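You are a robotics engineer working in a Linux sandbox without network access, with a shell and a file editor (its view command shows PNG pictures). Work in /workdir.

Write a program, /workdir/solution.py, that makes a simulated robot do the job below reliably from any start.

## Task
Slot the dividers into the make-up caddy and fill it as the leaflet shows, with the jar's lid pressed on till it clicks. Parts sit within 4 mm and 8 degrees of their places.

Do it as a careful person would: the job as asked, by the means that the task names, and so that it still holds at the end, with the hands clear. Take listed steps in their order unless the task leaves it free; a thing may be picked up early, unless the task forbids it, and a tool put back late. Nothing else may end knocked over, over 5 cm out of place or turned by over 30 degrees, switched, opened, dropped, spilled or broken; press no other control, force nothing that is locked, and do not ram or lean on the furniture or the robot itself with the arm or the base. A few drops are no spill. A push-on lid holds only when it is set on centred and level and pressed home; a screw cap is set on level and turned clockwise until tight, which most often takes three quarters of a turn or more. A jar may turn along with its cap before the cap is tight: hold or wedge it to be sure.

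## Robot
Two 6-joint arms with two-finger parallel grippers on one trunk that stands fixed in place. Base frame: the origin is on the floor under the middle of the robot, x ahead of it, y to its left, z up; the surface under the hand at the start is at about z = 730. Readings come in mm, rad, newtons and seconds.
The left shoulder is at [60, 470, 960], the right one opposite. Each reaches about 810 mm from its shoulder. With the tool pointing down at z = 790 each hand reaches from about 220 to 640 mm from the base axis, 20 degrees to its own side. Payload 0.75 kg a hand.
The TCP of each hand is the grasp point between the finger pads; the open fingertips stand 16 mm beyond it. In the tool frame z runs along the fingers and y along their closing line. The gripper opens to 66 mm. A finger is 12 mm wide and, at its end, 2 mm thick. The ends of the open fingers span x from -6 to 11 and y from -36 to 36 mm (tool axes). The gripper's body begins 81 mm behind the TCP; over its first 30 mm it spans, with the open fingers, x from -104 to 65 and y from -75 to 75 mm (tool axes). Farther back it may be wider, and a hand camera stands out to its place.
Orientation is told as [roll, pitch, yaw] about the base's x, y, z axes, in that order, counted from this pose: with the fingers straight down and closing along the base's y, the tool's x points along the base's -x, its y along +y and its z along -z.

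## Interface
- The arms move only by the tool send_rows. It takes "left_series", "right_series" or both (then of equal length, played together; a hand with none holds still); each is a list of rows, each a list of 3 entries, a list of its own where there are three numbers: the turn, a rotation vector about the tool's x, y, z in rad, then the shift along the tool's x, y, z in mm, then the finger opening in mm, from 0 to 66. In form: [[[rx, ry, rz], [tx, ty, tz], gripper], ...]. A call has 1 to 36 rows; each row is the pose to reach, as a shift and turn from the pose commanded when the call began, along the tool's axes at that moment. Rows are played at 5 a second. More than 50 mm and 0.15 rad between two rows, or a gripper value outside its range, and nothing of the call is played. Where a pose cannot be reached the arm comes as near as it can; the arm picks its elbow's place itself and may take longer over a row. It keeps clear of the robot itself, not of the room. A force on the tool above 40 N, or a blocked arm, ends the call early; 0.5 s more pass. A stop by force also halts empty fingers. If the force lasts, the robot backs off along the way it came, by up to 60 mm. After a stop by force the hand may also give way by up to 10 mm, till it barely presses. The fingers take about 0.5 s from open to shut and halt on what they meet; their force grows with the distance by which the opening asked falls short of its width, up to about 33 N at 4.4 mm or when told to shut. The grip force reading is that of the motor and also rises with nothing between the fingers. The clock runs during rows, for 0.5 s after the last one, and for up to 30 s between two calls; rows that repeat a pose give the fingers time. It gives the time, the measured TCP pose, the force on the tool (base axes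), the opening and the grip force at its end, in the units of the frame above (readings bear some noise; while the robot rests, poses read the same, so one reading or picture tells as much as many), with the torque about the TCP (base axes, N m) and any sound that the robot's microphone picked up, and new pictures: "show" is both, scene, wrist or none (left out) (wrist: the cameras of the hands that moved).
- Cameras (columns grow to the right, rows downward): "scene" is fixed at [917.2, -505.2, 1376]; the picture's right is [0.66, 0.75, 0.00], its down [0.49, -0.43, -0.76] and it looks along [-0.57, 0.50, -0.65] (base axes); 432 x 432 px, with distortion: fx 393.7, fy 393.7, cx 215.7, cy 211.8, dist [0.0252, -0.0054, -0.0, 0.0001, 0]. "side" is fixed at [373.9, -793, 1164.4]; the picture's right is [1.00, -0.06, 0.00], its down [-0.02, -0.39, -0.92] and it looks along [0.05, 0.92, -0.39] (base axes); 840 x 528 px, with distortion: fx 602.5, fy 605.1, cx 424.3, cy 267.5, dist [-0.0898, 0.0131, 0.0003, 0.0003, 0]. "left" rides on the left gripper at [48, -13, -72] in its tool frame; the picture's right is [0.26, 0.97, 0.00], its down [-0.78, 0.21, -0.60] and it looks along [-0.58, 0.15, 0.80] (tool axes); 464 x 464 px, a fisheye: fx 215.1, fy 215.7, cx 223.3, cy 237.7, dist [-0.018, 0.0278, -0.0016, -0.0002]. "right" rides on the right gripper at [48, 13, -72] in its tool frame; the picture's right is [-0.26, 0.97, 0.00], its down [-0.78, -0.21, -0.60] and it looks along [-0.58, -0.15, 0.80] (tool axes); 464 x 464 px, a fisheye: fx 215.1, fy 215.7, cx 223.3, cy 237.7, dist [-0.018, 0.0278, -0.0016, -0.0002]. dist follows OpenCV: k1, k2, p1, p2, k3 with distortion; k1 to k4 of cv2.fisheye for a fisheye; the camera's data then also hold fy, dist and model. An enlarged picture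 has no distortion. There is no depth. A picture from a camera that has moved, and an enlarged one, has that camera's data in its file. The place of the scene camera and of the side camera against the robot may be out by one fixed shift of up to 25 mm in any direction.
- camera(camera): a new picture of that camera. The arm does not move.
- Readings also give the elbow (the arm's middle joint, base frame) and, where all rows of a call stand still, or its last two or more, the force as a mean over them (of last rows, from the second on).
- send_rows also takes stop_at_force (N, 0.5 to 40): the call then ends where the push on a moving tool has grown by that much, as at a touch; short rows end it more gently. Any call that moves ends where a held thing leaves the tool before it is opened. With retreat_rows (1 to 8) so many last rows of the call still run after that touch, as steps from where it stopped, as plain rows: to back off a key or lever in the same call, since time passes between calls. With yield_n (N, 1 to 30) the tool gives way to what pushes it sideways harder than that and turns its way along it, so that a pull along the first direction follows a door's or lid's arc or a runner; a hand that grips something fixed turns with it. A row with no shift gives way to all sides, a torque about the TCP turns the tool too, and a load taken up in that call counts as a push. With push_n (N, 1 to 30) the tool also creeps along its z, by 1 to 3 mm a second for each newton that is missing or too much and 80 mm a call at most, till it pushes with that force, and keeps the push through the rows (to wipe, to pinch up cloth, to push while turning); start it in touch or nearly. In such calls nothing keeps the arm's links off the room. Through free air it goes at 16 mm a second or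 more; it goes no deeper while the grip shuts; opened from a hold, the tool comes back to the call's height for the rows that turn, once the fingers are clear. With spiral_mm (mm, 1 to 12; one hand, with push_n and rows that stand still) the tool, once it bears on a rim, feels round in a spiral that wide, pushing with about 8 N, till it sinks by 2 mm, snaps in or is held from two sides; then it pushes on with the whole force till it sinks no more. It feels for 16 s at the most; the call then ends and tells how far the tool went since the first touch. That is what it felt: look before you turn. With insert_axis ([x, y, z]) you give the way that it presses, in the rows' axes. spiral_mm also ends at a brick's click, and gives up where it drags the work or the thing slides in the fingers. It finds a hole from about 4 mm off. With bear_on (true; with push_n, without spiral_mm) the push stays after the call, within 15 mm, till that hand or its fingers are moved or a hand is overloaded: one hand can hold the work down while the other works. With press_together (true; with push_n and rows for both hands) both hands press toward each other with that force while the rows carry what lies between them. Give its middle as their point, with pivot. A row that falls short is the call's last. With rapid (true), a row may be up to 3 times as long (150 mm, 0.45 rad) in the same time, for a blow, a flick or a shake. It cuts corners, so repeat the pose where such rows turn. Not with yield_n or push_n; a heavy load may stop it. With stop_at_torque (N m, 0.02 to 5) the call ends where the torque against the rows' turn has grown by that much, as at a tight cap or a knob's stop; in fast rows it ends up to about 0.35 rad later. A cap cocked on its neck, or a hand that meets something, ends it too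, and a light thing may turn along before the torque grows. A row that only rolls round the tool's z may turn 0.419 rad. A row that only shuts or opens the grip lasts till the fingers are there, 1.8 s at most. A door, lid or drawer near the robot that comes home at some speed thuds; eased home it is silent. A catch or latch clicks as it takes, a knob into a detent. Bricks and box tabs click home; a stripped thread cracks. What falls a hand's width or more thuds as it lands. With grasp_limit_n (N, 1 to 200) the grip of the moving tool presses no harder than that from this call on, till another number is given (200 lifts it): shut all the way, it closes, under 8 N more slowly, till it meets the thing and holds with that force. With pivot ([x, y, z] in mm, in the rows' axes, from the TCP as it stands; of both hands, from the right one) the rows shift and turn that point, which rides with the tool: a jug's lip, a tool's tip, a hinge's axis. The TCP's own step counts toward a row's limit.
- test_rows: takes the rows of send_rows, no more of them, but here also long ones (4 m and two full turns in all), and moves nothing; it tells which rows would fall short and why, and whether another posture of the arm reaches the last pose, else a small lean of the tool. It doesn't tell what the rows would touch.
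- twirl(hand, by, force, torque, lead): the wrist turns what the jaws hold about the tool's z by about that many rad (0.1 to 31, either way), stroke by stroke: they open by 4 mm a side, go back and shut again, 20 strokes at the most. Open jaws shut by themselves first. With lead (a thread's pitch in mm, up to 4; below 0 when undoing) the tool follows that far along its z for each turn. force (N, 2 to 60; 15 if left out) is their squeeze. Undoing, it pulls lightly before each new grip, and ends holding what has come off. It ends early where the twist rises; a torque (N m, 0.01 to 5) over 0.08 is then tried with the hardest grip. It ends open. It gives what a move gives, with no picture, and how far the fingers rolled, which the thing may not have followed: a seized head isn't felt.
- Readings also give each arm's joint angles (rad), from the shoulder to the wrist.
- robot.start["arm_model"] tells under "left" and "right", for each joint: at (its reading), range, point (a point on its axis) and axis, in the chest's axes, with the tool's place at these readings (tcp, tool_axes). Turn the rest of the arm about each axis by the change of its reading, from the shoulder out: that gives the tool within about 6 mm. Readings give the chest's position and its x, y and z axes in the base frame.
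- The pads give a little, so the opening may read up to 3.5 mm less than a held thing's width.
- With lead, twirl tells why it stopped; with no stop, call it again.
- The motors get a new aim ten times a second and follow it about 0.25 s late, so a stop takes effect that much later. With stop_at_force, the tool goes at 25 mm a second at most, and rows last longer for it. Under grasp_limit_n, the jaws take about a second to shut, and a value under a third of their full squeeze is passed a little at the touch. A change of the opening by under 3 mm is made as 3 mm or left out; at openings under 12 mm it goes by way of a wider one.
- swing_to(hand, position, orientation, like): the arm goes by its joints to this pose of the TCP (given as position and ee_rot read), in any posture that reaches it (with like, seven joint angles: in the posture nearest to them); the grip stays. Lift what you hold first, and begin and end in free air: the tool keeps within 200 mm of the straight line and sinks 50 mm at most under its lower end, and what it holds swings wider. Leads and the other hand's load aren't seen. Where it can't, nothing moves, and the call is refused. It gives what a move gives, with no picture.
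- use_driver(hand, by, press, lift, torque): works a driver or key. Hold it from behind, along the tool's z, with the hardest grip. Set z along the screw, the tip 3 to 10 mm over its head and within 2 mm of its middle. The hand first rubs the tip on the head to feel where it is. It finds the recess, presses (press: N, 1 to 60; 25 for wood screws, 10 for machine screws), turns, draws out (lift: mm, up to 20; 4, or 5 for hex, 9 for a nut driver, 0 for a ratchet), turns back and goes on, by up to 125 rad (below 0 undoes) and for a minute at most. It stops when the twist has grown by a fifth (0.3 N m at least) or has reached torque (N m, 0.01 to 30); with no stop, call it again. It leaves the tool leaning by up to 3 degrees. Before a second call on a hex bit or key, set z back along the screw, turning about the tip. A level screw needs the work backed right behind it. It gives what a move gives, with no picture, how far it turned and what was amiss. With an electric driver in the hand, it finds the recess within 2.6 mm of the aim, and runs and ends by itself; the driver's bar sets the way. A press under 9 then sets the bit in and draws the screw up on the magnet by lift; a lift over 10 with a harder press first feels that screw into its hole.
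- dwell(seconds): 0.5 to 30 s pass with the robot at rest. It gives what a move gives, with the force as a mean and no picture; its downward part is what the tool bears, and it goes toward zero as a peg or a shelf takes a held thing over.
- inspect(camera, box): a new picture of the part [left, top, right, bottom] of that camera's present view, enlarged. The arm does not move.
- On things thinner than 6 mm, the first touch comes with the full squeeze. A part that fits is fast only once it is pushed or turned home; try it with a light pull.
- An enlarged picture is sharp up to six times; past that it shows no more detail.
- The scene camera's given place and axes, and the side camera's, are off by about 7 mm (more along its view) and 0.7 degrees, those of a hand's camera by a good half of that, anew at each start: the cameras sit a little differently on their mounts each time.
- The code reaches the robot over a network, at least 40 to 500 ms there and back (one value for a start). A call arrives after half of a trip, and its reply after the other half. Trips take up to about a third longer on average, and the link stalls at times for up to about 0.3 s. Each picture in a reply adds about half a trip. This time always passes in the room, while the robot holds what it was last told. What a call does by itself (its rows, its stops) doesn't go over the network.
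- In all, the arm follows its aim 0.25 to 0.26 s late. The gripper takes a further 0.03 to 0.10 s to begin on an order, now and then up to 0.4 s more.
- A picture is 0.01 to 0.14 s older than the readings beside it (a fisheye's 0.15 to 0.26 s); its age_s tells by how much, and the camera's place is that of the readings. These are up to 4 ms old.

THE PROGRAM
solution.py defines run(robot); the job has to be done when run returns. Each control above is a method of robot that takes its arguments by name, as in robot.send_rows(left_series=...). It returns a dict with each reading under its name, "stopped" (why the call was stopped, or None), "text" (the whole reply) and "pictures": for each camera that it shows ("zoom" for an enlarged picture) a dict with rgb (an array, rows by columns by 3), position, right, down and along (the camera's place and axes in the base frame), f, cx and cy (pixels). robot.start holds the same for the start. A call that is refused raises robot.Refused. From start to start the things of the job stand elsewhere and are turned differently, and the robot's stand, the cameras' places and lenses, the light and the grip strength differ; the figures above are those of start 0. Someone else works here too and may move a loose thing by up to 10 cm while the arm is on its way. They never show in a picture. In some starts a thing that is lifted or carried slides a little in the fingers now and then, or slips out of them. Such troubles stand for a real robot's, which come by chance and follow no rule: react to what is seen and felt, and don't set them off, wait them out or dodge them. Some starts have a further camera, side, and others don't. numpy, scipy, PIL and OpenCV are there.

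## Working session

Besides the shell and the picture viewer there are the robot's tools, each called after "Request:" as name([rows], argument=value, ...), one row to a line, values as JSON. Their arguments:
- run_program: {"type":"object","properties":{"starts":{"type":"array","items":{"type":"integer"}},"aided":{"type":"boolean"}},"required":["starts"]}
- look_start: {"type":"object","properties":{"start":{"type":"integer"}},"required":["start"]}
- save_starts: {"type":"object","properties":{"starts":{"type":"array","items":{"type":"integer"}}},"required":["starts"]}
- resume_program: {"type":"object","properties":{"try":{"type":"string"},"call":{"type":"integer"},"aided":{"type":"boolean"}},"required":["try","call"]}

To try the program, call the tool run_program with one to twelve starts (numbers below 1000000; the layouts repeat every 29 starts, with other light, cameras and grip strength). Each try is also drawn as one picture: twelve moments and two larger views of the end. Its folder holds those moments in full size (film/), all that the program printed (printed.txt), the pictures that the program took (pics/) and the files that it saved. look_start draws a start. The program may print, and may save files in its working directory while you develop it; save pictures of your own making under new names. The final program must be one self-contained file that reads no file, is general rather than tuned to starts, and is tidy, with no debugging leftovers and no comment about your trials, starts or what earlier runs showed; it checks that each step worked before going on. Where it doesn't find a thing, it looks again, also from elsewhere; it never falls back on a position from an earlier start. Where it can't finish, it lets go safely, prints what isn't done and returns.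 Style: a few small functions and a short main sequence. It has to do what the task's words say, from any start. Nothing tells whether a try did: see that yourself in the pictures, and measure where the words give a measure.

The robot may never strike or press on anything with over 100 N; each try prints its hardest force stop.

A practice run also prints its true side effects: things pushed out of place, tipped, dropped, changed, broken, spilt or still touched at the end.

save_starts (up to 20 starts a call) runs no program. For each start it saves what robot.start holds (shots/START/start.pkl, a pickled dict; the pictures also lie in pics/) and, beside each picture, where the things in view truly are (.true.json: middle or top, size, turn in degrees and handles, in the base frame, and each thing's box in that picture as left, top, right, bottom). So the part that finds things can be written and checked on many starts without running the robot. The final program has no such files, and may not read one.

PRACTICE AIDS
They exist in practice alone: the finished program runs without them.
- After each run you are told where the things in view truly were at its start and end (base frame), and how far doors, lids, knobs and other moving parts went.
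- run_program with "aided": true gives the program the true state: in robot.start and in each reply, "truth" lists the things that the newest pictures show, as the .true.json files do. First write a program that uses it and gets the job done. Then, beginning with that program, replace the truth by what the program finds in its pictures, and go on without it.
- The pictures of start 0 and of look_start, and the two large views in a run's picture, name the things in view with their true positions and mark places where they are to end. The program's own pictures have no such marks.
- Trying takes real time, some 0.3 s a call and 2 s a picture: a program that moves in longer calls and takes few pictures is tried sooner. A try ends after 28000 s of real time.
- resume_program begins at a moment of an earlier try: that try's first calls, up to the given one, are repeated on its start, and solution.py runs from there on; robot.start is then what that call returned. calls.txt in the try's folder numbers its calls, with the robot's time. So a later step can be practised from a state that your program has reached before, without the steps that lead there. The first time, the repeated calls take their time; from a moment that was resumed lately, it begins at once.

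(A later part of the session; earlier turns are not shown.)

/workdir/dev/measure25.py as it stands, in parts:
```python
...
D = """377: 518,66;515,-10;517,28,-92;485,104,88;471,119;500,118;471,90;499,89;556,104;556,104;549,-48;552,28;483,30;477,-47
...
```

```bash
cd /workdir; sed -n 1280,1700p solution.py
```

```text
            elif matches[self.tray].share > 0.65 or matches[self.tray].count < 80:
                break
        share, view, twins, matches = max(options, key=lambda option: option[0])
        if share < 0.55:
            return arm.view(picture, joints, self.light), matches
        arm.learn(view, matches[arm].cov, joints)
        view.cov = 4 * matches[arm].cov
        for thing, twin in zip(things, twins):
            if matches[thing].share > 0.45 and matches[thing].count > 20:
                thing.pose = twin.pose
        for part, step in self.seated.items():
            part.pose = step.goal() if step.play < 1 else part.pose
        return view, matches

    def tour(self):
        """Pictures from above the whole table, each time from somewhat different places."""
        shots = []
        for arm in self.arms:
            self.park(self.other(arm))
            arm.opening = 0 if arm.load else 66
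            for point in LOOKOUTS * (-arm.side, 1, 1) + DICE.uniform(-25, 25, (4, 3)) * (1, 1, 0):
                self.travel(arm, arm.over(point))
                shots.append((arm, arm.snap(), arm.joints))
        self.park(arm)
        return shots

    def survey(self):
        """Checks that all things are where they were, and looks for those that are not, in up to three tours."""
        views, self.close_ups = self.close_ups, []
        for least in (0.6, 0.5, 0.35):
            views, shots = views[-4:], self.first_shots + self.tour()
            if self.first_shots:
                self.first_shots = []
                self.calibrate(shots)
            for arm, picture, joints in shots:
                arm.forget(1)
                views.append(self.register(arm, picture, joints, (4, 2, 1.2))[0])
            for thing in self.known([self.tray] + self.parts):
                match = check(views, thing, thing.pose, self.obstacles(thing))
                doubted = thing.setbacks and thing.name in LOOSE
                if match.share < (0.3 if thing in self.seated else 0.75 if doubted else 0.45) and match.count > 30:
                    self.lost.append(thing)
                    self.haunts[thing] = [thing.pose]
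            if self.recover(views, least):
                return

    def revisit(self, views, thing, least):
        """Looks for a lost thing where it used to be."""
        for at in [self.seated[thing].goal()] if thing in self.seated else self.haunts.get(thing, ()):
            if check(views, thing, at, self.obstacles()).share > least:
                thing.pose = at
                self.lost.remove(thing)
                return

    def recover(self, views, least):
        """Looks for lost things at their old places, then anywhere, then less strictly at those. Returns whether all are found."""
        for thing in list(self.lost):
            self.revisit(views, thing, 0.75 if thing.name in LOOSE and thing not in self.seated else least)
        for thing in search(views, self.lost, self.obstacles()) if self.lost else ():
            self.lost.remove(thing)
            self.seated.pop(thing, None)
        for thing in list(self.lost):
            self.revisit(views, thing, least)
        return not self.lost

    def look(self, arm):
        return self.register(arm, arm.snap(), arm.joints)

    def examine(self, arm, part):
        """Finds a part's whole pose, as seen from one arm and checked from the other, also where it has slid."""
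        other, carrier, (own, _) = self.other(arm), self.carrier(), self.look(arm)
        tool = (carrier or arm).tool()
        start = tool @ carrier.hold if carrier else part.pose
        second, _ = self.register(other, other.zoom(part.moved(start).corners()), other.joints)
        second.cov, own.cov = second.cov + spread(0.3, 0.03), spread(1e-3, 1e-4)
        own.riders, second.riders, best = (), (), (-1, None)
        cover, pads = self.obstacles(part) + [arm.body(), other.body()], tool @ shift(*PADS)
        for attempt, (angle, drop) in enumerate(SLIDES if carrier else SLIDES[:1]):
            slide = shift(*DICE.normal(0, attempt / 6, 3) * (1, 0, 1)) @ turn(y=angle * DEG)
            twin = part.moved(shift(z=-drop) @ pads @ slide @ inverse(pads) @ start, spread((2, 1, 2), (0.7, 3, 0.7), tool))
            share = fit([copy.copy(own), copy.copy(second)], [twin], cover, (8, 4, 2, 1.2))[twin].share
            best = max(best, (share - 0.04 * bool(attempt), twin.pose), key=lambda option: option[0])
            if best[0] > max(0.84 - 0.02 * attempt, 0.66):
                break
        if not part.passes(best[0], 0.35):
            raise Trouble(f"the {part.name} cannot be made out")
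        part.pose = best[1]
        if carrier:
            carrier.hold = inverse(tool) @ part.pose

    def watch(self, arm, tool):
        """Brings the other arm's camera to where it sees best this arm's load at a tool pose. Returns its matches."""
        watcher, part = self.other(arm), arm.load.moved(tool @ arm.hold)
        x, y, _ = part.centre() - apply(watcher.base, watcher.shoulder[:3, 3])
        heading, lean, far = np.mgrid[-45:46:15, 30:61:15, 220:341:60].reshape(3, -1)
        tools = (shift(*part.centre()) @ turn(z=np.arctan2(y, x) + heading * DEG) @ turn(y=-lean * DEG)
                 @ shift(z=far) @ turn(y=192 * DEG) @ shift(x=-30))
        watcher.opening, watcher.exit = 66, watcher.outward
        sweep = [arm.body().moved(shift(z=height) @ tool) for height in (0, -40, 60)]
        room = clearance(apply(tools, hand_feelers(66, 66, watcher.side)), sweep, 60.0)
        costs = strain(watcher, tools) - self.clearance(watcher, tools) - room / 6 + far / 50
        cover = self.obstacles() + sweep[:1]
        for index, eye in enumerate((tools @ watcher.mount)[:, :3, 3]):
            lines = apply(part.pose, part.feelers) - eye
            hidden = trace(cover, eye, unit(lines))[0] < norm(lines, axis=1)
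            costs[index] += 4 * hidden.mean() - 1.5 * abs(unit(lines[0]) @ tool[:3, 1])
        self.travel(watcher, watcher.solve(tools[costs.argmin()]))
        return self.look(watcher)[1]

    def clearance(self, arm, tools):
        """How clear a hand and its load are of everything else at some tool poses."""
        points = hand_feelers(arm.opening, arm.opening, arm.side)
        if arm.load:
            points = np.vstack([hand_feelers(arm.grip.width, arm.grip.opening, arm.side), apply(arm.hold, arm.load.feelers)])
        other = self.other(arm)
        return clearance(apply(tools, points), self.obstacles() + [other.body()] + [other.load] * bool(other.load), 35.0)

    def travel(self, arm, goal):
        """Goes to some joint angles, on a way that is high enough to keep clear of everything."""
        ends, options = arm.tool(np.array([arm.aim, goal])), []
        for level in range(60, 341, 40):
            stops = [arm.aim, *arm.solve(shift(z=(level - ends[:, 2, 3]).clip(0)) @ ends).clip(LOWEST, HIGHEST), goal]
            path = np.vstack([np.linspace(a, b, int(14 * np.abs(b - a).max()) + 2)[1:] for a, b in zip(stops, stops[1:])])
            options.append((((35 - self.clearance(arm, arm.tool(path))) ** 3).sum() + 2 * level, path))
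        arm.follow(min(options, key=lambda option: option[0])[1], FAST)
        arm.settle()

    def park(self, arm):
        home = arm.over(LOOKOUTS[0] * (-arm.side, 1, 1) if arm.load else apply(arm.base, (300, 450 * arm.side, 1030)))
        if norm(home - arm.aim) > 0.3:
            self.travel(arm, home)

    def standoff(self, arm, tool, out):
        """The nearest pose along a way out at which the hand and its load are well clear."""
        tools = shift(*np.outer(out, np.arange(20, 141, 10))) @ tool
        return tools[np.r_[self.clearance(arm, tools[:-1]) > 16, True].argmax()]

    def retreat(self, arm):
        arm.line(self.standoff(arm, arm.tool(), arm.exit), BRISK)


# ---------------------------------------------------------------- skills

def proud(part, goal):
    """How far each corner of a part stands above where it would be at a pose."""
    return (part.corners() - part.moved(goal).corners())[:, 2]


def past_fingers(tool, out):
    """The direction nearest to a way out in which open fingers slide past what is between them."""
    return unit(out - tool[:3, 1] * (out @ tool[:3, 1]))


def let_go(bench, arm, out):
    arm.load, arm.exit = None, past_fingers(arm.tool(), out)
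    arm.set_jaws(arm.grip.opening)
    bench.retreat(arm)


def sight(bench, arm, part, least):
    """Looks at the part that is to be taken, and returns how far it is from where it was expected."""
    expected = part.pose
    if bench.carrier():
        bench.examine(arm, part)
    else:
        view, matches = bench.look(arm)
        if matches[part].count > 20 and not part.passes(matches[part].share, least):
            bench.close_ups = [view]
            raise Trouble(f"the {part.name} is not where it was")
    return misfit(part, expected)


def reach(bench, route):
    """Brings open fingers round a part. Returns the arm, and the point of the part that it is to pinch."""
    part, giver = route.part, bench.carrier()
    for _ in range(3):
        cost, arm, grip, grasp, out = route.grasp(giver)
        if cost == np.inf:
            raise Trouble(f"no hand can get at the {part.name}")
        if not giver:
            bench.park(bench.other(arm))
        arm.grip, arm.opening, arm.exit = grip, grip.opening, past_fingers(part.pose @ grasp, out)
        bench.travel(arm, arm.solve(bench.standoff(arm, part.pose @ grasp, arm.exit)))
        if sight(bench, arm, part, 0.4) < 6:
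            break
    arm.approach(shift(*-10 * arm.exit) @ bench.standoff(arm, part.pose @ grasp, arm.exit), arm.exit, 1.5)
    arm.line(part.pose @ grasp, BRISK)
    sight(bench, arm, part, 0.25)
    if norm(offset(arm.tool(), part.pose @ grasp)[:3]) > 2:
        arm.settle(0.7)
        arm.approach(part.pose @ grasp, arm.exit, 1.5)
    return arm, apply(grasp, PADS)


def squared(hold, pinch, grip):
    """A part's pose in the hand, once the fingers have centred a point of it and turned it flat against their pads."""
    point, axis = apply(hold, pinch), hold[:3, 0 if grip.edgewise else 2]
    return shift(*point * (1, 0, 1)) @ turn(*np.cross(axis, unit(axis * (1, 0, 1)))) @ shift(*-point) @ hold


def take(bench, route):
    """Takes hold of a part where it rests, or out of the other hand."""
    part, giver, (arm, pinch) = route.part, bench.carrier(), reach(bench, route)
    hold = inverse(arm.tool()) @ part.pose
    arm.set_jaws(0)
    if not arm.grips():
        raise Trouble(f"the fingers shut to {arm.width} mm on the {part.name}")
    arm.load, arm.exit, arm.hold = part, UP, squared(hold, pinch, arm.grip)
    bench.seated.pop(part, None)
    if giver:
        let_go(bench, giver, giver.outward)
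        bench.park(giver)
    else:
        bench.haunts[part] = part.pose, route.step.goal()


def lower(arm, target, force, clicks=False):
    """Lowers the load to a pose, and pushes harder, up to a force, till it is there or has clicked."""
    tool = target @ inverse(arm.hold)
    arm.line(tool, SLOW)
    for push in range(3, force + 1, 3):
        if arm.force[2] > 33 or (arm.load.clicked if clicks else arm.tool()[2, 3] < tool[2, 3] + 2):
            break
        arm.push(push)


def enter(bench, arm, step):
    """Lines the load up over its seat and feeds it in. Returns whether it got past the rim.

    A divider is aimed a little short, since the soft arm gives way outward when its load touches.
    """
    rim, *stops = step.stops
    inward = unit((arm.base @ arm.shoulder - step.goal())[:2, 3])
    step = step._replace(seat=shift(*0.8 * inward * ("divider" in step.part.name)) @ step.seat)
    arm.approach(step.goal(rim + 3) @ inverse(arm.hold), UP, 2)
    bench.examine(arm, step.part)
    if misfit(step.part, step.goal(rim + 3)) > step.play:
        arm.approach(step.goal(rim + 3) @ inverse(arm.hold), UP, step.play)
    for height in stops:
        lower(arm, step.goal(height), 3)
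        bench.examine(arm, step.part)
        if proud(step.part, step.goal(height)).max() > 3.2 + step.play or misfit(step.part, step.goal(height)) > 12:
            return False
        arm.settle(0.5)
    return True


def press_home(bench, arm, step):
    """Takes the load down to the bottom of its seat. Returns whether it is seen, or for the lid heard, to be home."""
    clicks = step.part.name == "jar lid"
    for tolerance in (1.5, 3):
        lower(arm, step.goal(-1), step.force, clicks)
        arm.push(0)
        if clicks:
            return step.part.clicked
        bench.examine(arm, step.part)
        if proud(step.part, step.goal()).mean() < tolerance:
            return True
    return False


def centre(bench, arm, step):
    """Slides the seated load, and with it what it sits in, to its very place."""
    for _ in range(4):
        if "divider" in arm.load.name or misfit(arm.load, bench.place(step)) < max(1.6, step.play):
            return
        arm.settle(0.7)
        arm.line(shift(*(bench.place(step) - arm.load.pose)[:3, 3]) @ arm.tool(), SLOW)
        bench.examine(arm, arm.load)
        if step.base in bench.seated:
            step.base.pose = shift(*(arm.load.pose - step.goal())[:2, 3]) @ step.base.pose


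def put(bench, arm, step):
    """Feeds the load into its seat, and tries afresh where it catches, as long as the hold allows that."""
    for _ in range(6):
        if enter(bench, arm, step) and press_home(bench, arm, step):
            return
        depth = -proud(arm.load.moved(arm.tool() @ arm.hold), step.goal(step.stops[0] + 10)).min()
        arm.line(shift(z=depth) @ arm.tool(), BRISK)
        arm.settle()
        if strain(arm, step.goal() @ inverse(arm.hold)) == np.inf:
            break
    raise Trouble(f"the {step.part.name} does not go into its place")


def leave(bench, arm, step):
    """Lets go of a seated part and checks that it has stayed."""
    let_go(bench, arm, UP)
    bench.seated[step.part] = step
    bench.examine(arm, step.part)
    if misfit(step.part, step.goal()) > 6:
        del bench.seated[step.part]
        raise Trouble(f"the {step.part.name} has not stayed in its place")
    middle = shift(*step.part.middle)
    step.part.pose = upright(step.part.pose @ middle) @ inverse(middle)
    step.part.pose[2, 3] = step.goal()[2, 3]


def carry(bench, route):
    """Brings the load into its seat, by way of the mat or the other hand where need be."""
    part = route.part
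    bench.retreat(bench.carrier())
    for leg in range(8):
        arm = bench.carrier()
        cost, kind, at = route.next_stop(arm, bench.other(arm), 3 * leg)
        if cost == np.inf:
            break
        bench.park(bench.other(arm))
        if kind == "air":
            bench.travel(arm, arm.solve(at @ inverse(arm.hold)))
            bench.look(arm)
            part.pose = arm.tool() @ arm.hold
            take(bench, route)
            continue
        step = route.step if kind == "goal" else Step(part, bench.board, at)
        arm.hold = arm.hold @ inverse(at) @ step.goal()
        at_rim = step.goal(step.stops[0]) @ inverse(arm.hold)
        bench.travel(arm, arm.solve(bench.standoff(arm, at_rim, UP)))
        base = bench.watch(arm, at_rim)[step.base]
        if base.count > 50 and not part.passes(base.share, 0.3):
            raise Trouble(f"the {step.base.name} is not where it was")
        bench.examine(arm, part)
        if norm(offset(at_rim, step.goal(step.stops[0]) @ inverse(arm.hold))[:3]) > 5:
            continue
        put(bench, arm, step)
        if kind == "goal":
            return
        leave(bench, arm, step)
        take(bench, route)
        bench.retreat(bench.carrier())
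    raise Trouble(f"no way was found for the {part.name}")


def move(bench, step):
    """Takes a part to its seat. One that is in its seat already is only pressed home and centred."""
    bench.task, part = step, step.part
    if part in bench.lost or step.base in bench.lost:
        raise Trouble(f"the {part.name} or its place is not to be seen")
    route = Route(bench.arms, step, bench.obstacles(part))
    if not bench.carrier():
        take(bench, route)
    part.pose = bench.carrier().tool() @ bench.carrier().hold
    sunk = misfit(part, step.goal()) < 15 and abs((part.pose - step.goal())[2, 3]) < 3
    if sunk:
        bench.watch(bench.carrier(), bench.carrier().tool())
    if not (sunk and press_home(bench, bench.carrier(), step)):
        carry(bench, route)
    if part.clicked:
        bench.close_jar(bench.carrier())
        bench.examine(bench.carrier(), bench.task.part)
    centre(bench, bench.carrier(), bench.task)
    leave(bench, bench.carrier(), bench.task)


def complete(bench, step):
    """Does one step, and takes hold again where the part has come to rest off its place."""
    for tolerance in (2.5, 3, 3):
        move(bench, step)
        step = bench.task
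        if misfit(step.part, bench.place(step)) < max(tolerance, 2 * step.play):
            return


def take_stock(bench):
    """Notes what the hands still hold, gets them clear, and looks over the table."""
    for arm in sorted((arm for arm in bench.arms if arm.grip), key=lambda arm: bool(arm.load)):
        arm.set_jaws(arm.opening)
        if arm.load and arm.load.clicked:
            bench.close_jar(arm)
        if arm.load and not arm.grips(66):
            bench.lost.append(arm.load)
            arm.load = None
        if arm.opening == 0 and not arm.load:
            arm.set_jaws(arm.grip.opening)
        bench.retreat(arm)
    bench.survey()


# ---------------------------------------------------------------- the job

PASSES = 12


def plan(bench):
    things, steps = bench.obstacles(), bench.undone()
    in_sight = [step for step in steps if step.part in things and step.base in things]
    return clearing(bench.arms, things, bench.board, in_sight) + steps


def give_up(bench):
    """Puts back what a hand still holds, gets the hands clear, and tells what is not done."""
    with suppress(Trouble):
        take_stock(bench)
        if bench.carrier():
            part = bench.carrier().load
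            move(bench, Step(part, bench.board, bench.haunts[part][0], (36, 28, 8)))
        for arm in bench.arms:
            bench.park(arm)
    print("Not done:", ", ".join(step.part.name for step in bench.undone()) or "the last check")


def run(robot):
    bench = Bench(robot)
    for _ in range(PASSES):
        try:
            take_stock(bench)
            if not bench.undone():
                print("The caddy is complete.")
                return
            if bench.carrier():
                complete(bench, bench.task)
            for step in plan(bench):
                complete(bench, step)
        except Trouble as trouble:
            print("Setback:", trouble)
            bench.task.part.setbacks += 1
    give_up(bench)
```

```bash
cd /workdir; cat >> dev/measure25.py <<'EOF'
print()
V = {k: [] for k in ("holder","stand","jar","toner","cologne","cream")}
for line in D.splitlines():
    s, rest = line.split(": ")
    P = [list(map(float, p.split(","))) for p in rest.split(";")]
    o = np.mean([p[:2] for p in P[:3]], 0); a = np.radians(P[2][2])
    R = np.array([[np.cos(a), np.sin(a)], [-np.sin(a), np.cos(a)]])
    L = [R @ (np.array(p[:2]) - o) for p in P]
    V["holder"].append(np.mean(L[3:8],0)-(-76,-35.5)); V["stand"].append(np.mean(L[8:10],0)-(-76,35.5)); V["jar"].append(L[10]-(76,35.5))
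    V["toner"].append(L[11]-(0,35.5)); V["cologne"].append(L[12]-(0,-35.5)); V["cream"].append(L[13]-(76,-35.5))
    print(s, *(f"{k} {v[-1].round(1)}" for k,v in V.items()))
for k,v in V.items(): print(k, np.mean(v,0).round(2), np.std(v,0).round(2))
EOF
python3 dev/measure25.py | tail -19; ls dev
```

```text
377 holder [1.1 1.4] stand [-1.3  1.2] jar [-1.2 -0.5] toner [-1.2 -0.2] cologne [-0.8  1.8] cream [ 0.3 -1.5]
379 holder [0.9 2.2] stand [0.5 1.2] jar [ 0.1 -1.4] toner [-1.2  1.4] cologne [-1.2  0.7] cream [0.6 0.8]
382 holder [3.  1.9] stand [-0.6  1.4] jar [0.2 1.3] toner [-2.1  0.1] cologne [-0.7  0.9] cream [ 0.8 -0. ]
385 holder [0.4 1.6] stand [0.6 0.9] jar [ 0.  -0.3] toner [-1.1  1.4] cologne [-0.3  1.1] cream [-0.1  0.4]
386 holder [ 1.4 -0.3] stand [-0.1  0.5] jar [-1.6 -0.7] toner [-0.8 -0.6] cologne [-0.3 -2. ] cream [-0.8 -0.7]
389 holder [ 0.2 -0.2] stand [-0.1  0.2] jar [ 0.6 -1. ] toner [-1.   2.2] cologne [-0.6 -0. ] cream [-0.3 -0.4]
392 holder [2.4 1.3] stand [-0.1  1.2] jar [-2.4 -0.2] toner [-1.5  1. ] cologne [-1.6 -1.1] cream [-0.3  0.5]
394 holder [-1.4  0.2] stand [0.  1.3] jar [ 0.  -0.2] toner [0.  0.8] cologne [-0.   0.8] cream [ 0.  -0.2]
397 holder [-0.5  1.7] stand [-1.3 -0.9] jar [-1.1 -0.4] toner [1.9 0.5] cologne [0.2 0.4] cream [-0.7  0.5]
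400 holder [-2.   1.9] stand [-0.4 -0.9] jar [-0.1 -1. ] toner [-2.2  0.4] cologne [-0.1  0.1] cream [-1.  -1.2]
403 holder [ 2.1 -0.4] stand [1.2 1.6] jar [-0.8  1.9] toner [1.7 1.9] cologne [-1.7  0.5] cream [ 1.2 -0.1]
404 holder [-0.3  0.2] stand [ 1.7 -0.2] jar [ 0.3 -0.5] toner [1.3 2.1] cologne [-1.2  1.2] cream [0.8 0.5]
holder [0.61 0.97] [1.45 0.92]
stand [0.   0.62] [0.86 0.85]
jar [-0.48 -0.25] [0.87 0.92]
toner [-0.51  0.92] [1.35 0.88]
cologne [-0.69  0.36] [0.58 1.  ]
cream [ 0.04 -0.11] [0.68 0.69]
build.sh
cal_0.pkl
cases.py
crop.py
ev.py
exp1.py
exp2.py
exp3.py
exp4.py
exp5.py
exp_base.py
fake.py
jumps.py
kin.py
lab.py
lag.pkl
layouts.py
lc.sh
lg.sh
measure25.py
mkcases.py
mosaic.pkl
ov.py
pic.py
replay.py
sb.py
sheet.py
side0.npy
side0_zooms.pkl
st.py
sub.py
t1.py
t10.py
t11.py
t12.py
t13.py
t14.py
t15.py
t16.py
t17.py
t18.py
t19.py
t2.py
t20.py
t21.py
t22.py
t23.py
t24.py
t25.py
t26.py
t27.py
t28.py
t29.py
t3.py
t30.py
t31.py
t32.py
t33.py
t34.py
t35.py
t36.py
t37.py
t38.py
t39.py
t4.py
t40.py
t41.py
t42.py
t43.py
t44.py
t45.py
t46.py
t47.py
t48.py
t49.py
t5.py
t50.py
t51.py
t52.py
t53.py
t54.py
t55.py
t56.py
t57.py
t58.py
t59.py
t6.py
t60.py
t61.py
t62.py
t63.py
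t64.py
t65.py
t7.py
t70.py
t71.py
t72.py
t73.py
t74.py
t75.py
t76.py
t77.py
t78.py
t79.py
t8.py
t80.py
t81.py
t9.py
tr.py
track.py
trackall.sh
trackrep.py
trackrep2.py
truth.py
two.sh
world.py
x_bias.py
x_drop.py
x_drop2.py
xb.py
xb.sh
xbrep.py
z_dev.py
```

```bash
cd /workdir; cat dev/ev.py; cat dev/z_dev.py; cat dev/build.sh; ls -d runs/02[0-4]* runs/019* | tr '\n' ' '
```

```text
"""python ev.py RUN... : end errors (tray frame) and things that moved while another part was being handled"""
import sys,pickle,re,numpy as np
def recs(run):
    out=[]
    with open(f'/workdir/runs/{run}/rec.pkl','rb') as f:
        while True:
            try: n,k,d=pickle.load(f); d['pictures']=list(d['pictures']); out.append((n,k,d))
            except EOFError: return out
GO={'short divider':[(38,0),(-38,0)],'handle divider':[(0,0)],'toner bottle':[(0,35.5)],'cotton pad jar':[(76,35.5)],'jar lid':[(76,35.5)],'brush stand':[(-76,35.5)],'blusher brush':[(-76,35.5)],'cold cream jar':[(76,-35.5)],'cologne bottle':[(0,-35.5)],'lipstick holder':[(-76,-35.5)],'gold lipstick':[(-76+a,-35.5+b) for a in(-14.5,14.5) for b in(-14.5,14.5)]}
Z={'short divider':764,'handle divider':794,'lipstick holder':772,'gold lipstick':807,'brush stand':774,'blusher brush':827,'cotton pad jar':775,'toner bottle':805,'cologne bottle':788,'cold cream jar':775,'jar lid':812}
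if __name__=='__main__':
  for run in sys.argv[1:]:
    R=recs(run); last={}; tray0=None
    moves=[(int(m[1]),m[2]) for m in re.finditer(r'^\[(\d+) .*MOVE (.*) to',open(f'/workdir/runs/{run}/log.txt').read(),re.M)]
    ev=[]
    for i,(n,k,d) in enumerate(R):
        if n=='send_rows': continue
        cur=([m for c,m in moves if c<i] or [''])[-1]; now={}
        for t in d.get('truth',[]): now.setdefault(t['name'],[]).append(t)
        for name,ts in now.items():
            if name in last and name!=cur and len(ts)<=len(last[name]):
                for t in ts:
                    dd=min(np.linalg.norm(np.subtract(t['centre'],o['centre'])) for o in last[name])
                    if dd>3.5: ev.append(f'{i}:{name} {dd:.0f}mm (during {cur[:8]})')
            if len(ts)>=len(last.get(name,[])): last[name]=ts
        tray0=tray0 or last.get('caddy tray')
    tr=last['caddy tray'][0]; c=complex(*tr['centre'][:2]); r=np.exp(1j*np.radians(tr['yaw'])); s=''
    for name,gs in GO.items():
        for t in last.get(name,[]):
            p=(complex(*t['centre'][:2])-c)/r; e=min((p-complex(*g) for g in gs),key=abs); dz=t['centre'][2]-Z[name]
            s+=f" {name.split()[-1][:3]}{abs(e):.1f}"+(f'z{dz:+.0f}' if dz else '')+(f"t{t['tilt']:.0f}" if t['tilt'] else '')
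    print(run,'tray moved %.0f'%np.linalg.norm(np.subtract(tr['centre'],tray0[0]['centre'])),'|',s); print('    ',*ev)


# ================= development harness =================
import pickle, os, traceback
cv2.setNumThreads(1)
np.set_printoptions(precision=1, suppress=True, linewidth=220)
class Dev: quiet=False; costs=''; text=''; calls=0; log=None; rec=None; t=0; pics=0; truth=None; overlay=True; bench=None
def say(*a): Dev.quiet or print(f'[{Dev.calls} {Dev.t:.0f}s c{time.process_time():.0f}]',*a,file=Dev.log,flush=True)
def short(t): return t.name.replace('cotton ','').replace('cold ','').replace('lipstick holder','holder').replace('brush stand','stand').replace('jar lid','lid').split()[0][:5]
def six(o): return f'{o[:3]}{o[3:]/DEG}'
class Recorder:
    def __init__(s,robot):
        s.robot=robot; s.start=robot.start; s.Refused=robot.Refused; s.keep('start',{},robot.start)
    def keep(s,name,kw,r):
        Dev.text=r['text']; Dev.t=r.get('time_s',Dev.t); Dev.truth=r.get('truth',Dev.truth)
        if Dev.rec:
            d=dict(r); d['pictures']={k:{**{a:b for a,b in p.items() if a!='rgb'},'png':cv2.imencode('.png',p['rgb'])[1]} for k,p in r.get('pictures',{}).items()}
            pickle.dump((name,kw,d),Dev.rec); Dev.rec.flush()
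    def __getattr__(s,name):
        def call(**kw):
            r=getattr(s.robot,name)(**kw); Dev.calls+=1; s.keep(name,kw,r); return r
        return call
def wrap(owner,name,after=None,before=None):
    f=owner[name] if isinstance(owner,dict) else getattr(owner,name)
    def g(*a,**k):
        pre=before(*a,**k) if before else None
        r=f(*a,**k)
        if after: after(r,pre,*a,**k)
        return r
    owner.__setitem__(name,g) if isinstance(owner,dict) else setattr(owner,name,g)
def overlay(view,things,others,tag):
    if not Dev.overlay: return
    k=2 if view.fisheye else 1; im=cv2.resize(view.rgb,None,fx=k,fy=k,interpolation=cv2.INTER_CUBIC)
    e=Edges(view,things,others,3); p,m,w=e.match(things,0.9)
    for u,ww in zip(e.pixels,w): cv2.circle(im,tuple((((u+.5)*k-.5)*16).round().astype(int).tolist()),20,(0,255,0) if ww>0.12 else (255,0,0),-1,cv2.LINE_AA,4)
    os.makedirs('ov',exist_ok=True); cv2.imwrite(f'ov/{Dev.calls}{tag}.jpg',im[...,::-1])
def _sent(r,pre,arm,commands):
    extra=[l for l in Dev.text.split('\n') if not l.startswith(('time_s','left_','right_','chest','left joints','right joints'))]
    say(f'   {arm.name[0]} {len(commands)}r at',arm.tool()[:3,3],'off',six(offset(arm.tool(arm.aim),arm.tool())),'F',np.array(arm.force),'w',arm.width,*extra)
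wrap(Arm,'send',_sent)
def _reg(r,pre,b,arm,picture,joints,*blurs):
    v,m=r; m={t:x for t,x in m.items() if t is not arm}; cam,poses=pre; n=sum(x.count for x in m.values()); sh=sum(x.share*(x.count+1) for x in m.values())/(n+1)
    mv=lambda t:offset(poses[t],t.pose)[:3]
    say(f'  look {arm.name[0]}{"" if v.fisheye else " zoom"} {sh:.2f}/{n}',six(offset(cam,v.pose)),' '.join(f'{short(t)} {m[t].share:.2f}/{m[t].count}'+(str(mv(t)) if norm(mv(t))>1.2 else '') for t in m if m[t].count>15 and (m[t].share<.6 or norm(mv(t))>1.2)))
    if joints is arm.joints: overlay(v,list(m),b.known(b.scenery),'')
wrap(Bench,'register',_reg,lambda b,arm,p,j,*bl:(arm.tool(j)@arm.mount,{t:t.pose for t in b.fixtures+b.parts}))
def _exam(r,pre,b,arm,part):
    (own,second),m=next(((a[0],r) for a,r in Dev.fits if a[1][0].pose is part.pose)); start=pre; ms=[f'{x.share:.2f}/{x.count}' for x in m.values()]
    say('  exam',*ms[1:],six(offset(start,part.pose)),'part at',part.pose[:3,3],'tilt',part.pose[:2,2]/DEG,'yaw %.1f'%(np.arctan2(part.pose[1,0],part.pose[0,0])/DEG))
    for v,tag in ((own,'a'),(second,'b')): overlay(v,list({part,*b.known(b.fixtures+b.parts)}),b.known(b.scenery)+[a.body() for a in b.arms],tag)
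wrap(Bench,'examine',_exam,lambda b,arm,part:b.carrier().tool()@b.carrier().hold if b.carrier() else part.pose)
import collections; Dev.fits=collections.deque(maxlen=40); wrap(globals(),'fit',lambda r,pre,*a:Dev.fits.append((a,r)))
wrap(Bench,'survey',lambda r,pre,b,*a:say('SURVEY lost',[t.name for t in b.lost],' '.join(f'{short(t)}{t.pose[:3,3].round().astype(int)}'+(f't{tilt(t.pose)/DEG:.0f}' if tilt(t.pose)>.03 else '') for t in b.parts+b.scenery[1:2]+[b.tray])))
wrap(Route,'grasp',lambda r,pre,R,*a:say(f' grasp {R.part.name} cost {r[0]:.1f}',r[1].name,r[2],'lean %.0f'%np.degrees(np.arctan2(-r[3][2,0],-r[3][2,2]))))
wrap(Route,'next_stop',lambda r,pre,R,*a:say(f' next {r[1]} cost {r[0]:.1f}',r[2][:3,3]))
class Saver(pickle.Pickler):
    def persistent_id(s,o): return 'ROBOT' if isinstance(o,Recorder) else o.__name__ if isinstance(o,type) and globals().get(o.__name__) is o else None
def _move(b,step):
    Dev.bench=b; say('MOVE',step.part.name,'to',step.base.name)
    with open(f'state{Dev.calls}.pkl','wb') as f: Saver(f).dump(b)
wrap(globals(),'move',lambda r,pre,b,step:say('DONE',b.task.part.name,'in',b.task.base.name,(inverse(b.task.goal())@b.task.part.pose)[:3,3],'tray',b.tray.pose[:2,3]),_move)
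wrap(globals(),'check',lambda r,pre,v,t,at,k:say('  check',short(t),at[:3,3],f'{r.share:.2f}/{r.count}') if r.share<.65 else 0)
wrap(globals(),'enter',lambda r,pre,*a:say(' ENTER',r))
wrap(globals(),'press_home',lambda r,pre,*a:say(' HOME',r))
def _quiet(*a): Dev.quiet=True
def _planned(r,pre,*a): Dev.quiet=False; say('PLAN',*[short(s.part)+('^' if s.base.name=='board' else '') for s in r],Dev.costs); Dev.costs=''
wrap(globals(),'plan',_planned,_quiet)
def _diff(r,pre,arms,things,steps): Dev.costs+=f" {short(steps[-1].part)}{'^' if steps[-1].base.name=='board' else ''}:{r:.1f}"
wrap(globals(),'difficulty',_diff)
def _trouble(s,why): say('TROUBLE',why); Exception.__init__(s,why)
Trouble.__init__=_trouble
def load_state(path,robot):
    class Loader(pickle.Unpickler):
        def persistent_load(s,n): return robot if n=='ROBOT' else globals()[n]
    b=Loader(open(path,'rb')).load()
    for t in b.scenery+b.fixtures+b.parts: at=t.pose; t.__dict__.clear() if False else None; t.__dict__.pop('skin',0); t.__dict__.pop('feelers',0); t.__init__(t.name,SHAPES[t.name],at)
    return b
real_run=run
def run(robot,record=True):
    Dev.log=Dev.log or open('log.txt','w'); Dev.rec=open('rec.pkl','wb') if record else None
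    robot=Recorder(robot)
    if RESUME:
        def init(b,robot): b.__dict__.update(load_state(RESUME,robot).__dict__)
        Bench.__init__=init; Dev.calls=int(RESUME.split('state')[-1][:-4])
    try: real_run(robot)
    except Exception: say(traceback.format_exc()); print(traceback.format_exc()[-600:])
    print(f'calls {Dev.calls} t {Dev.t:.0f} cpu {time.process_time():.0f}')
#!/bin/bash
# build.sh            -> final file;  build.sh dev [state.pkl] [extra.py] -> with harness
cd /workdir
if [ "$1" = dev ]; then
  ( echo "import os; os.environ['OPENBLAS_NUM_THREADS']='1'"; cat src/*.py; echo "RESUME='${2:+/workdir/runs/$2}'"; cat dev/z_dev.py $3 ) > solution.py
else cat src/*.py > solution.py; fi
python -m py_compile solution.py && rm -rf __pycache__
runs/019_start147 runs/019_start150 runs/019_start152 runs/019_start154 runs/019_start159 runs/019_start160 runs/019_start164 runs/019_start165 runs/019_start168 runs/019_start169 runs/019_start171 runs/019_start172 runs/020_start174 runs/020_start175 runs/020_start177 runs/020_start178 runs/020_start180 runs/020_start181 runs/020_start182 runs/020_start185 runs/020_start191 runs/020_start192 runs/020_start195 runs/020_start196 runs/021_start192 runs/021_start264 runs/021_start268 runs/021_start271 runs/021_start273 runs/021_start274 runs/021_start277 runs/021_start279 runs/021_start280 runs/021_start282 runs/021_start286 runs/021_start289 runs/022_start277 runs/022_start290 runs/022_start293 runs/022_start298 runs/022_start303 runs/022_start308 runs/022_start312 runs/022_start315 runs/023_start319 runs/023_start320 runs/023_start321 runs/023_start324 runs/023_start325 runs/023_start328 runs/023_start330 runs/023_start333 runs/023_start334 runs/023_start336 runs/024_start348 runs/024_start349 runs/024_start352 runs/024_start354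 runs/024_start356 runs/024_start357 runs/024_start359 runs/024_start362 runs/024_start363 runs/024_start364 runs/024_start365 runs/024_start370 
```

View /workdir/runs/025_start382/film.png

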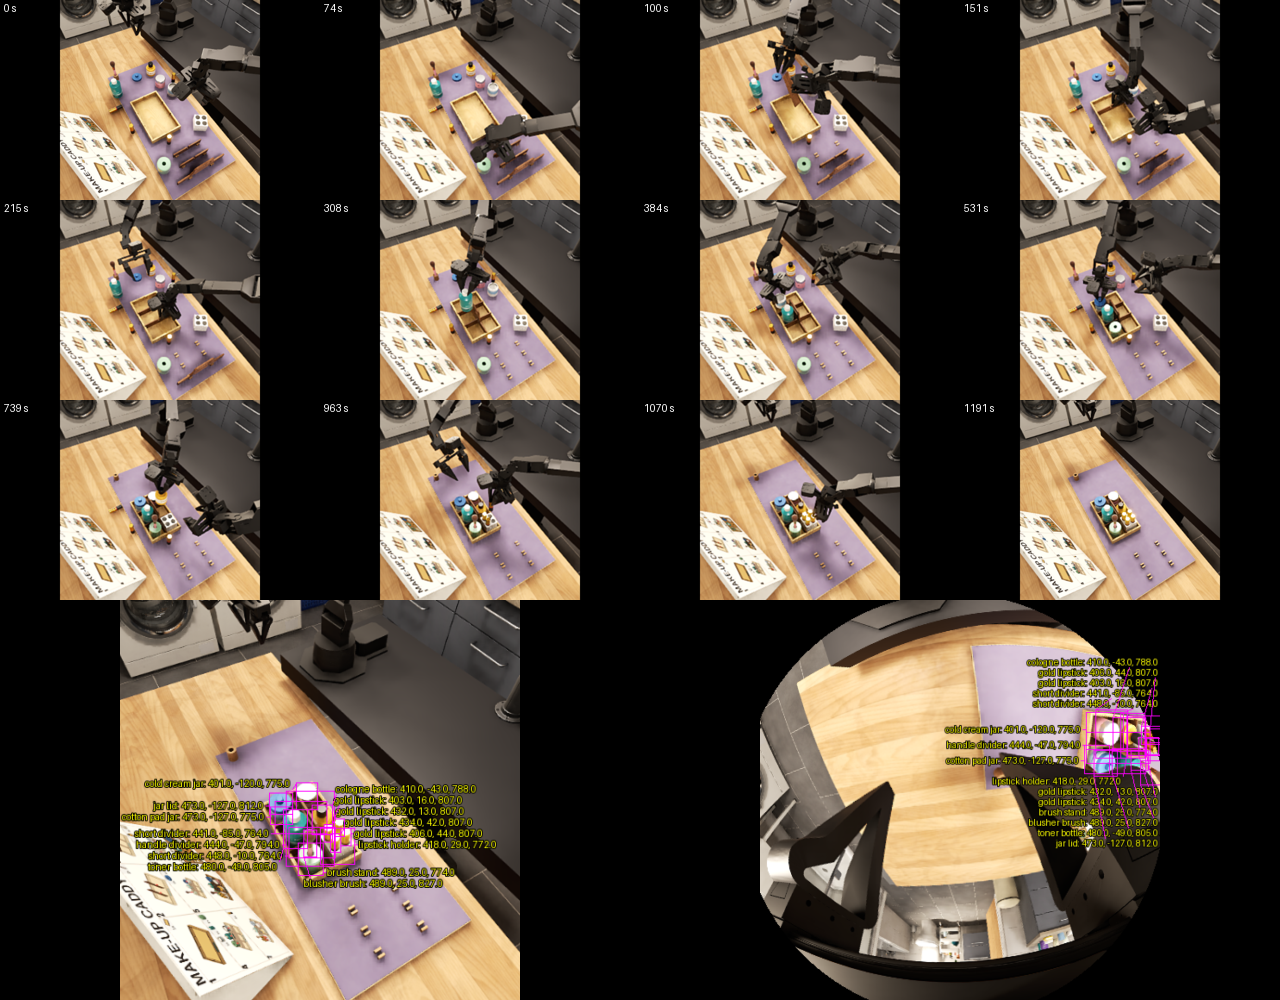

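```bash
cd /workdir/dev; for r in $(cd ../runs; ls -d 019* 020* 021* 023*); do python ev.py $r 2>/dev/null | head -1; done
```

```text
019_start147 tray moved 9 |  div0.6 div0.7 div1.4 bot2.1 jar1.3 lid1.3 sta1.6 bru1.6 jar1.0 bot0.2 hol0.7 lip1.1 lip0.4 lip1.3 lip0.7
019_start150 tray moved 3 |  div0.8 div1.3 div0.0 bot2.7 jar2.1 lid2.1 sta0.3 bru0.3 jar0.8 bot2.6 hol1.4 lip1.6 lip1.8 lip1.4 lip1.4
019_start152 tray moved 6 |  div0.5 div0.5 div0.0 bot1.7 jar1.3 lid1.3 sta1.1 bru0.5 jar211.3z-6 bot274.7z-6 hol151.1z-3t90 lip263.5z-32 lip119.1z-32 lip99.2z-32 lip344.2z-32
019_start154 tray moved 6 |  div0.3 div0.3 div0.0 bot1.2 jar0.9 lid0.9 sta1.5 bru0.7 jar0.9 bot1.1 hol2.8 lip2.2 lip2.0 lip1.8 lip2.7
019_start159 tray moved 4 |  div0.3 div0.3 div0.0 bot1.7 jar1.2 lid1.2 sta2.7 bru2.3 jar2.6 bot1.5 hol0.6 lip1.4 lip1.0 lip0.6 lip2.0
019_start160 tray moved 1 |  div1.0 div1.3 div1.0 bot1.6 jar0.7 lid0.7 sta2.2 bru2.1 jar1.7 bot0.7 hol2.4 lip1.8 lip1.9 lip1.9 lip0.9
019_start164 tray moved 12 |  div0.7 div0.6 div0.0 bot0.6 jar0.6 lid0.6 sta1.0 bru1.0 jar1.0 bot0.8 hol0.5 lip1.4 lip1.4 lip1.3 lip1.3
019_start165 tray moved 1 |  div0.9 div1.1 div1.0 bot1.9 jar2.0 lid2.0 sta0.9 bru0.9 jar1.4 bot1.0 hol1.1 lip1.4 lip1.5 lip1.8 lip1.8
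019_start168 tray moved 3 |  div1.1 div0.4 div0.0 bot2.2 jar0.7 lid0.7 sta2.0 bru1.9 jar1.3 bot0.6 hol1.5 lip1.5 lip0.9 lip1.1 lip0.9
019_start169 tray moved 7 |  div0.7 div1.0 div1.0 bot0.9 jar0.7 lid0.7 sta1.2 bru2.6 jar1.7 bot1.3 hol2.1 lip1.3 lip1.2 lip1.3 lip1.3
019_start171 tray moved 2 |  div0.3 div0.7 div0.0 bot2.1 jar2.4 lid2.4 sta2.1 bru1.6 jar0.2 bot1.5 hol0.6 lip1.3 lip1.2 lip1.8 lip2.0
019_start172 tray moved 1 |  div0.3 div0.3 div0.0 bot0.6 jar0.7 lid0.7 sta1.2 bru1.7 jar0.8 bot1.3 hol1.2 lip2.1 lip1.3 lip1.2 lip1.7
020_start174 tray moved 9 |  div0.3 div0.3 div1.0 bot0.6 jar0.3 lid0.3 sta2.5 bru1.7 jar1.3 bot1.7 hol1.8 lip0.8 lip0.8 lip1.8 lip1.9
020_start175 tray moved 2 |  div0.8 div0.4 div0.0 bot1.2 jar1.7 lid1.7 sta1.3 bru0.4 jar0.9 bot2.4 hol0.8 lip1.1 lip1.3 lip1.4 lip1.2
020_start177 tray moved 8 |  div0.3 div1.0 div0.0 bot0.6 jar0.7 lid0.7 sta0.4 bru0.9 jar0.6 bot1.7 hol0.4 lip1.1 lip1.3 lip0.4 lip0.8
020_start178 tray moved 1 |  div0.7 div0.4 div1.4 bot0.8 jar1.3 lid1.3 sta1.3 bru0.9 jar0.3 bot0.6 hol1.7 lip1.2 lip2.9 lip2.3 lip1.5
020_start180 tray moved 6 |  div1.1 div0.7 div1.0 bot1.6 jar2.4 lid2.4 sta1.3 bru1.3 jar1.4 bot1.1 hol1.6 lip1.3 lip0.6 lip1.5 lip1.8
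020_start181 tray moved 4 |  div0.5 div0.5 div1.4 bot2.0 jar1.0 lid1.0 sta1.1 bru1.1 jar1.2 bot0.6 hol1.4 lip1.5 lip2.3 lip1.6 lip1.5
020_start182 tray moved 6 |  div0.2 div1.3 div0.0 bot0.8 jar1.4 lid1.4 sta0.8 bru1.8 jar0.7 bot0.4 hol0.9 lip1.4 lip2.3 lip0.9 lip1.6
020_start185 tray moved 3 |  div0.7 div0.9 div0.0 bot2.0 jar2.2 lid2.2 sta1.9 bru1.2 jar1.6 bot1.6 hol1.9 lip1.5 lip1.8 lip2.8 lip2.3
020_start191 tray moved 4 |  div1.0 div0.0 div1.0 bot1.8 jar2.1 lid2.1 sta1.1 bru1.1 jar1.5 bot0.5 hol3.2 lip3.2 lip2.5 lip3.4 lip3.2
020_start192 tray moved 88 |  div168.4z-6 div0.1 div260.9z+232t43 bot300.4z-49t90 jar118.1z-8t90 lid324.7z-59 sta229.5z-6 bru488.1z-20 jar240.3z-6 bot396.6z-6 hol237.4z-10t14 lip162.3z-67t90 lip151.0z-32 lip356.8z-32 lip386.3z-57t90
020_start195 tray moved 5 |  div0.7 div0.7 div1.4 bot1.1 jar1.6 lid1.6 sta1.3 bru2.3 jar0.7 bot1.3 hol2.0 lip0.6 lip2.3 lip1.7 lip2.2
020_start196 tray moved 1 |  div0.4 div1.0 div0.0 bot1.6 jar1.1 lid1.1 sta1.8 bru1.8 jar1.4 bot1.6 hol0.9 lip1.9 lip1.2 lip0.9 lip1.4
021_start192 tray moved 9 |  div0.2 div0.2 div0.0 bot0.8 jar1.1 lid1.1 sta1.3 bru1.1 jar0.3 bot0.5 hol0.5 lip0.7 lip0.7 lip0.3 lip0.4
021_start264 tray moved 6 |  div0.8 div1.2 div1.4 bot1.8 jar1.8 lid1.8 sta1.5 bru2.4 jar0.8 bot0.8 hol1.5 lip1.6 lip0.9 lip1.2 lip1.4
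021_start268 tray moved 6 |  div0.7 div0.7 div1.0 bot3.2 jar1.0 lid1.0 sta1.3 bru1.2 jar0.9 bot1.3 hol1.3 lip0.8 lip1.3 lip0.6 lip0.9
021_start271 tray moved 3 |  div0.3 div0.3 div1.4 bot0.6 jar0.6 lid0.6 sta1.6 bru1.8 jar1.8 bot0.6 hol2.7 lip3.0 lip2.1 lip2.4 lip3.8
021_start273 tray moved 4 |  div1.1 div0.3 div1.0 bot0.6 jar0.8 lid0.8 sta0.4 bru1.1 jar1.1 bot1.0 hol0.8 lip1.6 lip2.7 lip0.5 lip1.0
021_start274 tray moved 3 |  div0.1 div0.1 div0.0 bot1.0 jar0.6 lid0.6 sta1.1 bru1.1 jar2.4 bot1.2 hol3.1 lip2.7 lip3.1 lip2.5 lip2.3
021_start277 tray moved 0 |  div233.8z-6 div31.4z-2t89 div321.1z-6 bot181.6z-6 jar197.7z-6 lid210.9z-59 sta334.0z-10t17 bru402.2z-20 jar126.0z-6 bot394.9z-16 hol124.8z-6 lip280.2z-32 lip159.0z-32 lip188.4z-32 lip337.3z-32
021_start279 tray moved 4 |  div0.6 div0.8 div0.0 bot0.2 jar0.4 lid0.4 sta2.1 bru2.0 jar1.6 bot1.0 hol1.7 lip1.4 lip1.0 lip1.9 lip0.8
021_start280 tray moved 12 |  div0.3 div0.8 div1.0 bot0.8 jar1.7 lid1.7 sta0.7 bru2.1 jar0.7 bot1.2 hol0.9 lip0.2 lip0.7 lip0.5 lip0.9
021_start282 tray moved 5 |  div1.2 div0.5 div1.0 bot1.8 jar0.9 lid0.9 sta0.5 bru0.5 jar0.5 bot1.4 hol2.3 lip2.3 lip2.8 lip2.5 lip3.7
021_start286 tray moved 11 |  div0.7 div0.3 div1.0 bot2.5 jar0.3 lid0.3 sta1.7 bru2.4 jar0.4 bot1.0 hol1.1 lip1.0 lip0.6 lip1.1 lip1.2
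021_start289 tray moved 6 |  div1.0 div1.1 div1.0 bot1.5 jar2.3 lid2.3 sta1.9 bru1.1 jar0.9 bot0.5 hol1.5 lip2.2 lip1.2 lip1.4 lip2.2
023_start319 tray moved 6 |  div1.0 div0.3 div1.0 bot1.3 jar1.2 lid1.2 sta2.3 bru1.3 jar1.3 bot1.7 hol1.2 lip1.5 lip0.8 lip1.2 lip0.9
023_start320 tray moved 1 |  div0.4 div1.0 div1.0 bot2.2 jar0.9 lid0.9 sta1.3 bru1.2 jar0.4 bot0.3 hol0.5 lip0.9 lip1.0 lip1.4 lip0.4
023_start321 tray moved 1 |  div1.1 div0.5 div1.0 bot1.0 jar1.1 lid1.1 sta1.9 bru1.9 jar0.6 bot2.1 hol3.0 lip0.9 lip2.2 lip2.4 lip3.1
023_start324 tray moved 2 |  div1.0 div0.8 div1.0 bot1.8 jar1.0 lid1.0 sta0.8 bru1.2 jar0.3 bot0.8 hol1.3 lip0.7 lip1.3 lip0.8 lip1.3
023_start325 tray moved 5 |  div0.3 div0.3 div0.0 bot1.1 jar1.2 lid1.2 sta1.2 bru1.3 jar1.4 bot498.8z-32t90 hol0.4 lip117.0z-32 lip291.7z-32 lip134.5z-32 lip116.5z-32
023_start328 tray moved 19 |  div0.9 div1.3 div1.4 bot1.3 jar2.4 lid2.4 sta0.8 bru0.8 jar2.1 bot1.7 hol1.1 lip2.0 lip1.5 lip1.4 lip1.2
023_start330 tray moved 2 |  div1.3 div0.2 div1.0 bot1.7 jar1.8 lid1.8 sta0.3 bru1.3 jar0.3 bot1.0 hol0.7 lip1.6 lip0.8 lip0.4 lip1.6
023_start333 tray moved 9 |  div0.7 div0.3 div1.0 bot0.8 jar0.6 lid0.6 sta0.9 bru1.0 jar0.4 bot0.6 hol2.0 lip2.9 lip2.4 lip2.1 lip2.4
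023_start334 tray moved 11 |  div0.9 div0.3 div0.0 bot1.9 jar1.1 lid1.1 sta0.8 bru0.8 jar1.3 bot2.2 hol7.7 lip7.5 lip7.7 lip7.9 lip7.2
023_start336 tray moved 6 |  div0.0 div1.0 div1.0 bot1.5 jar1.1 lid1.1 sta0.5 bru1.1 jar1.5 bot1.1 hol1.1 lip2.5 lip1.5 lip2.1 lip0.5
```

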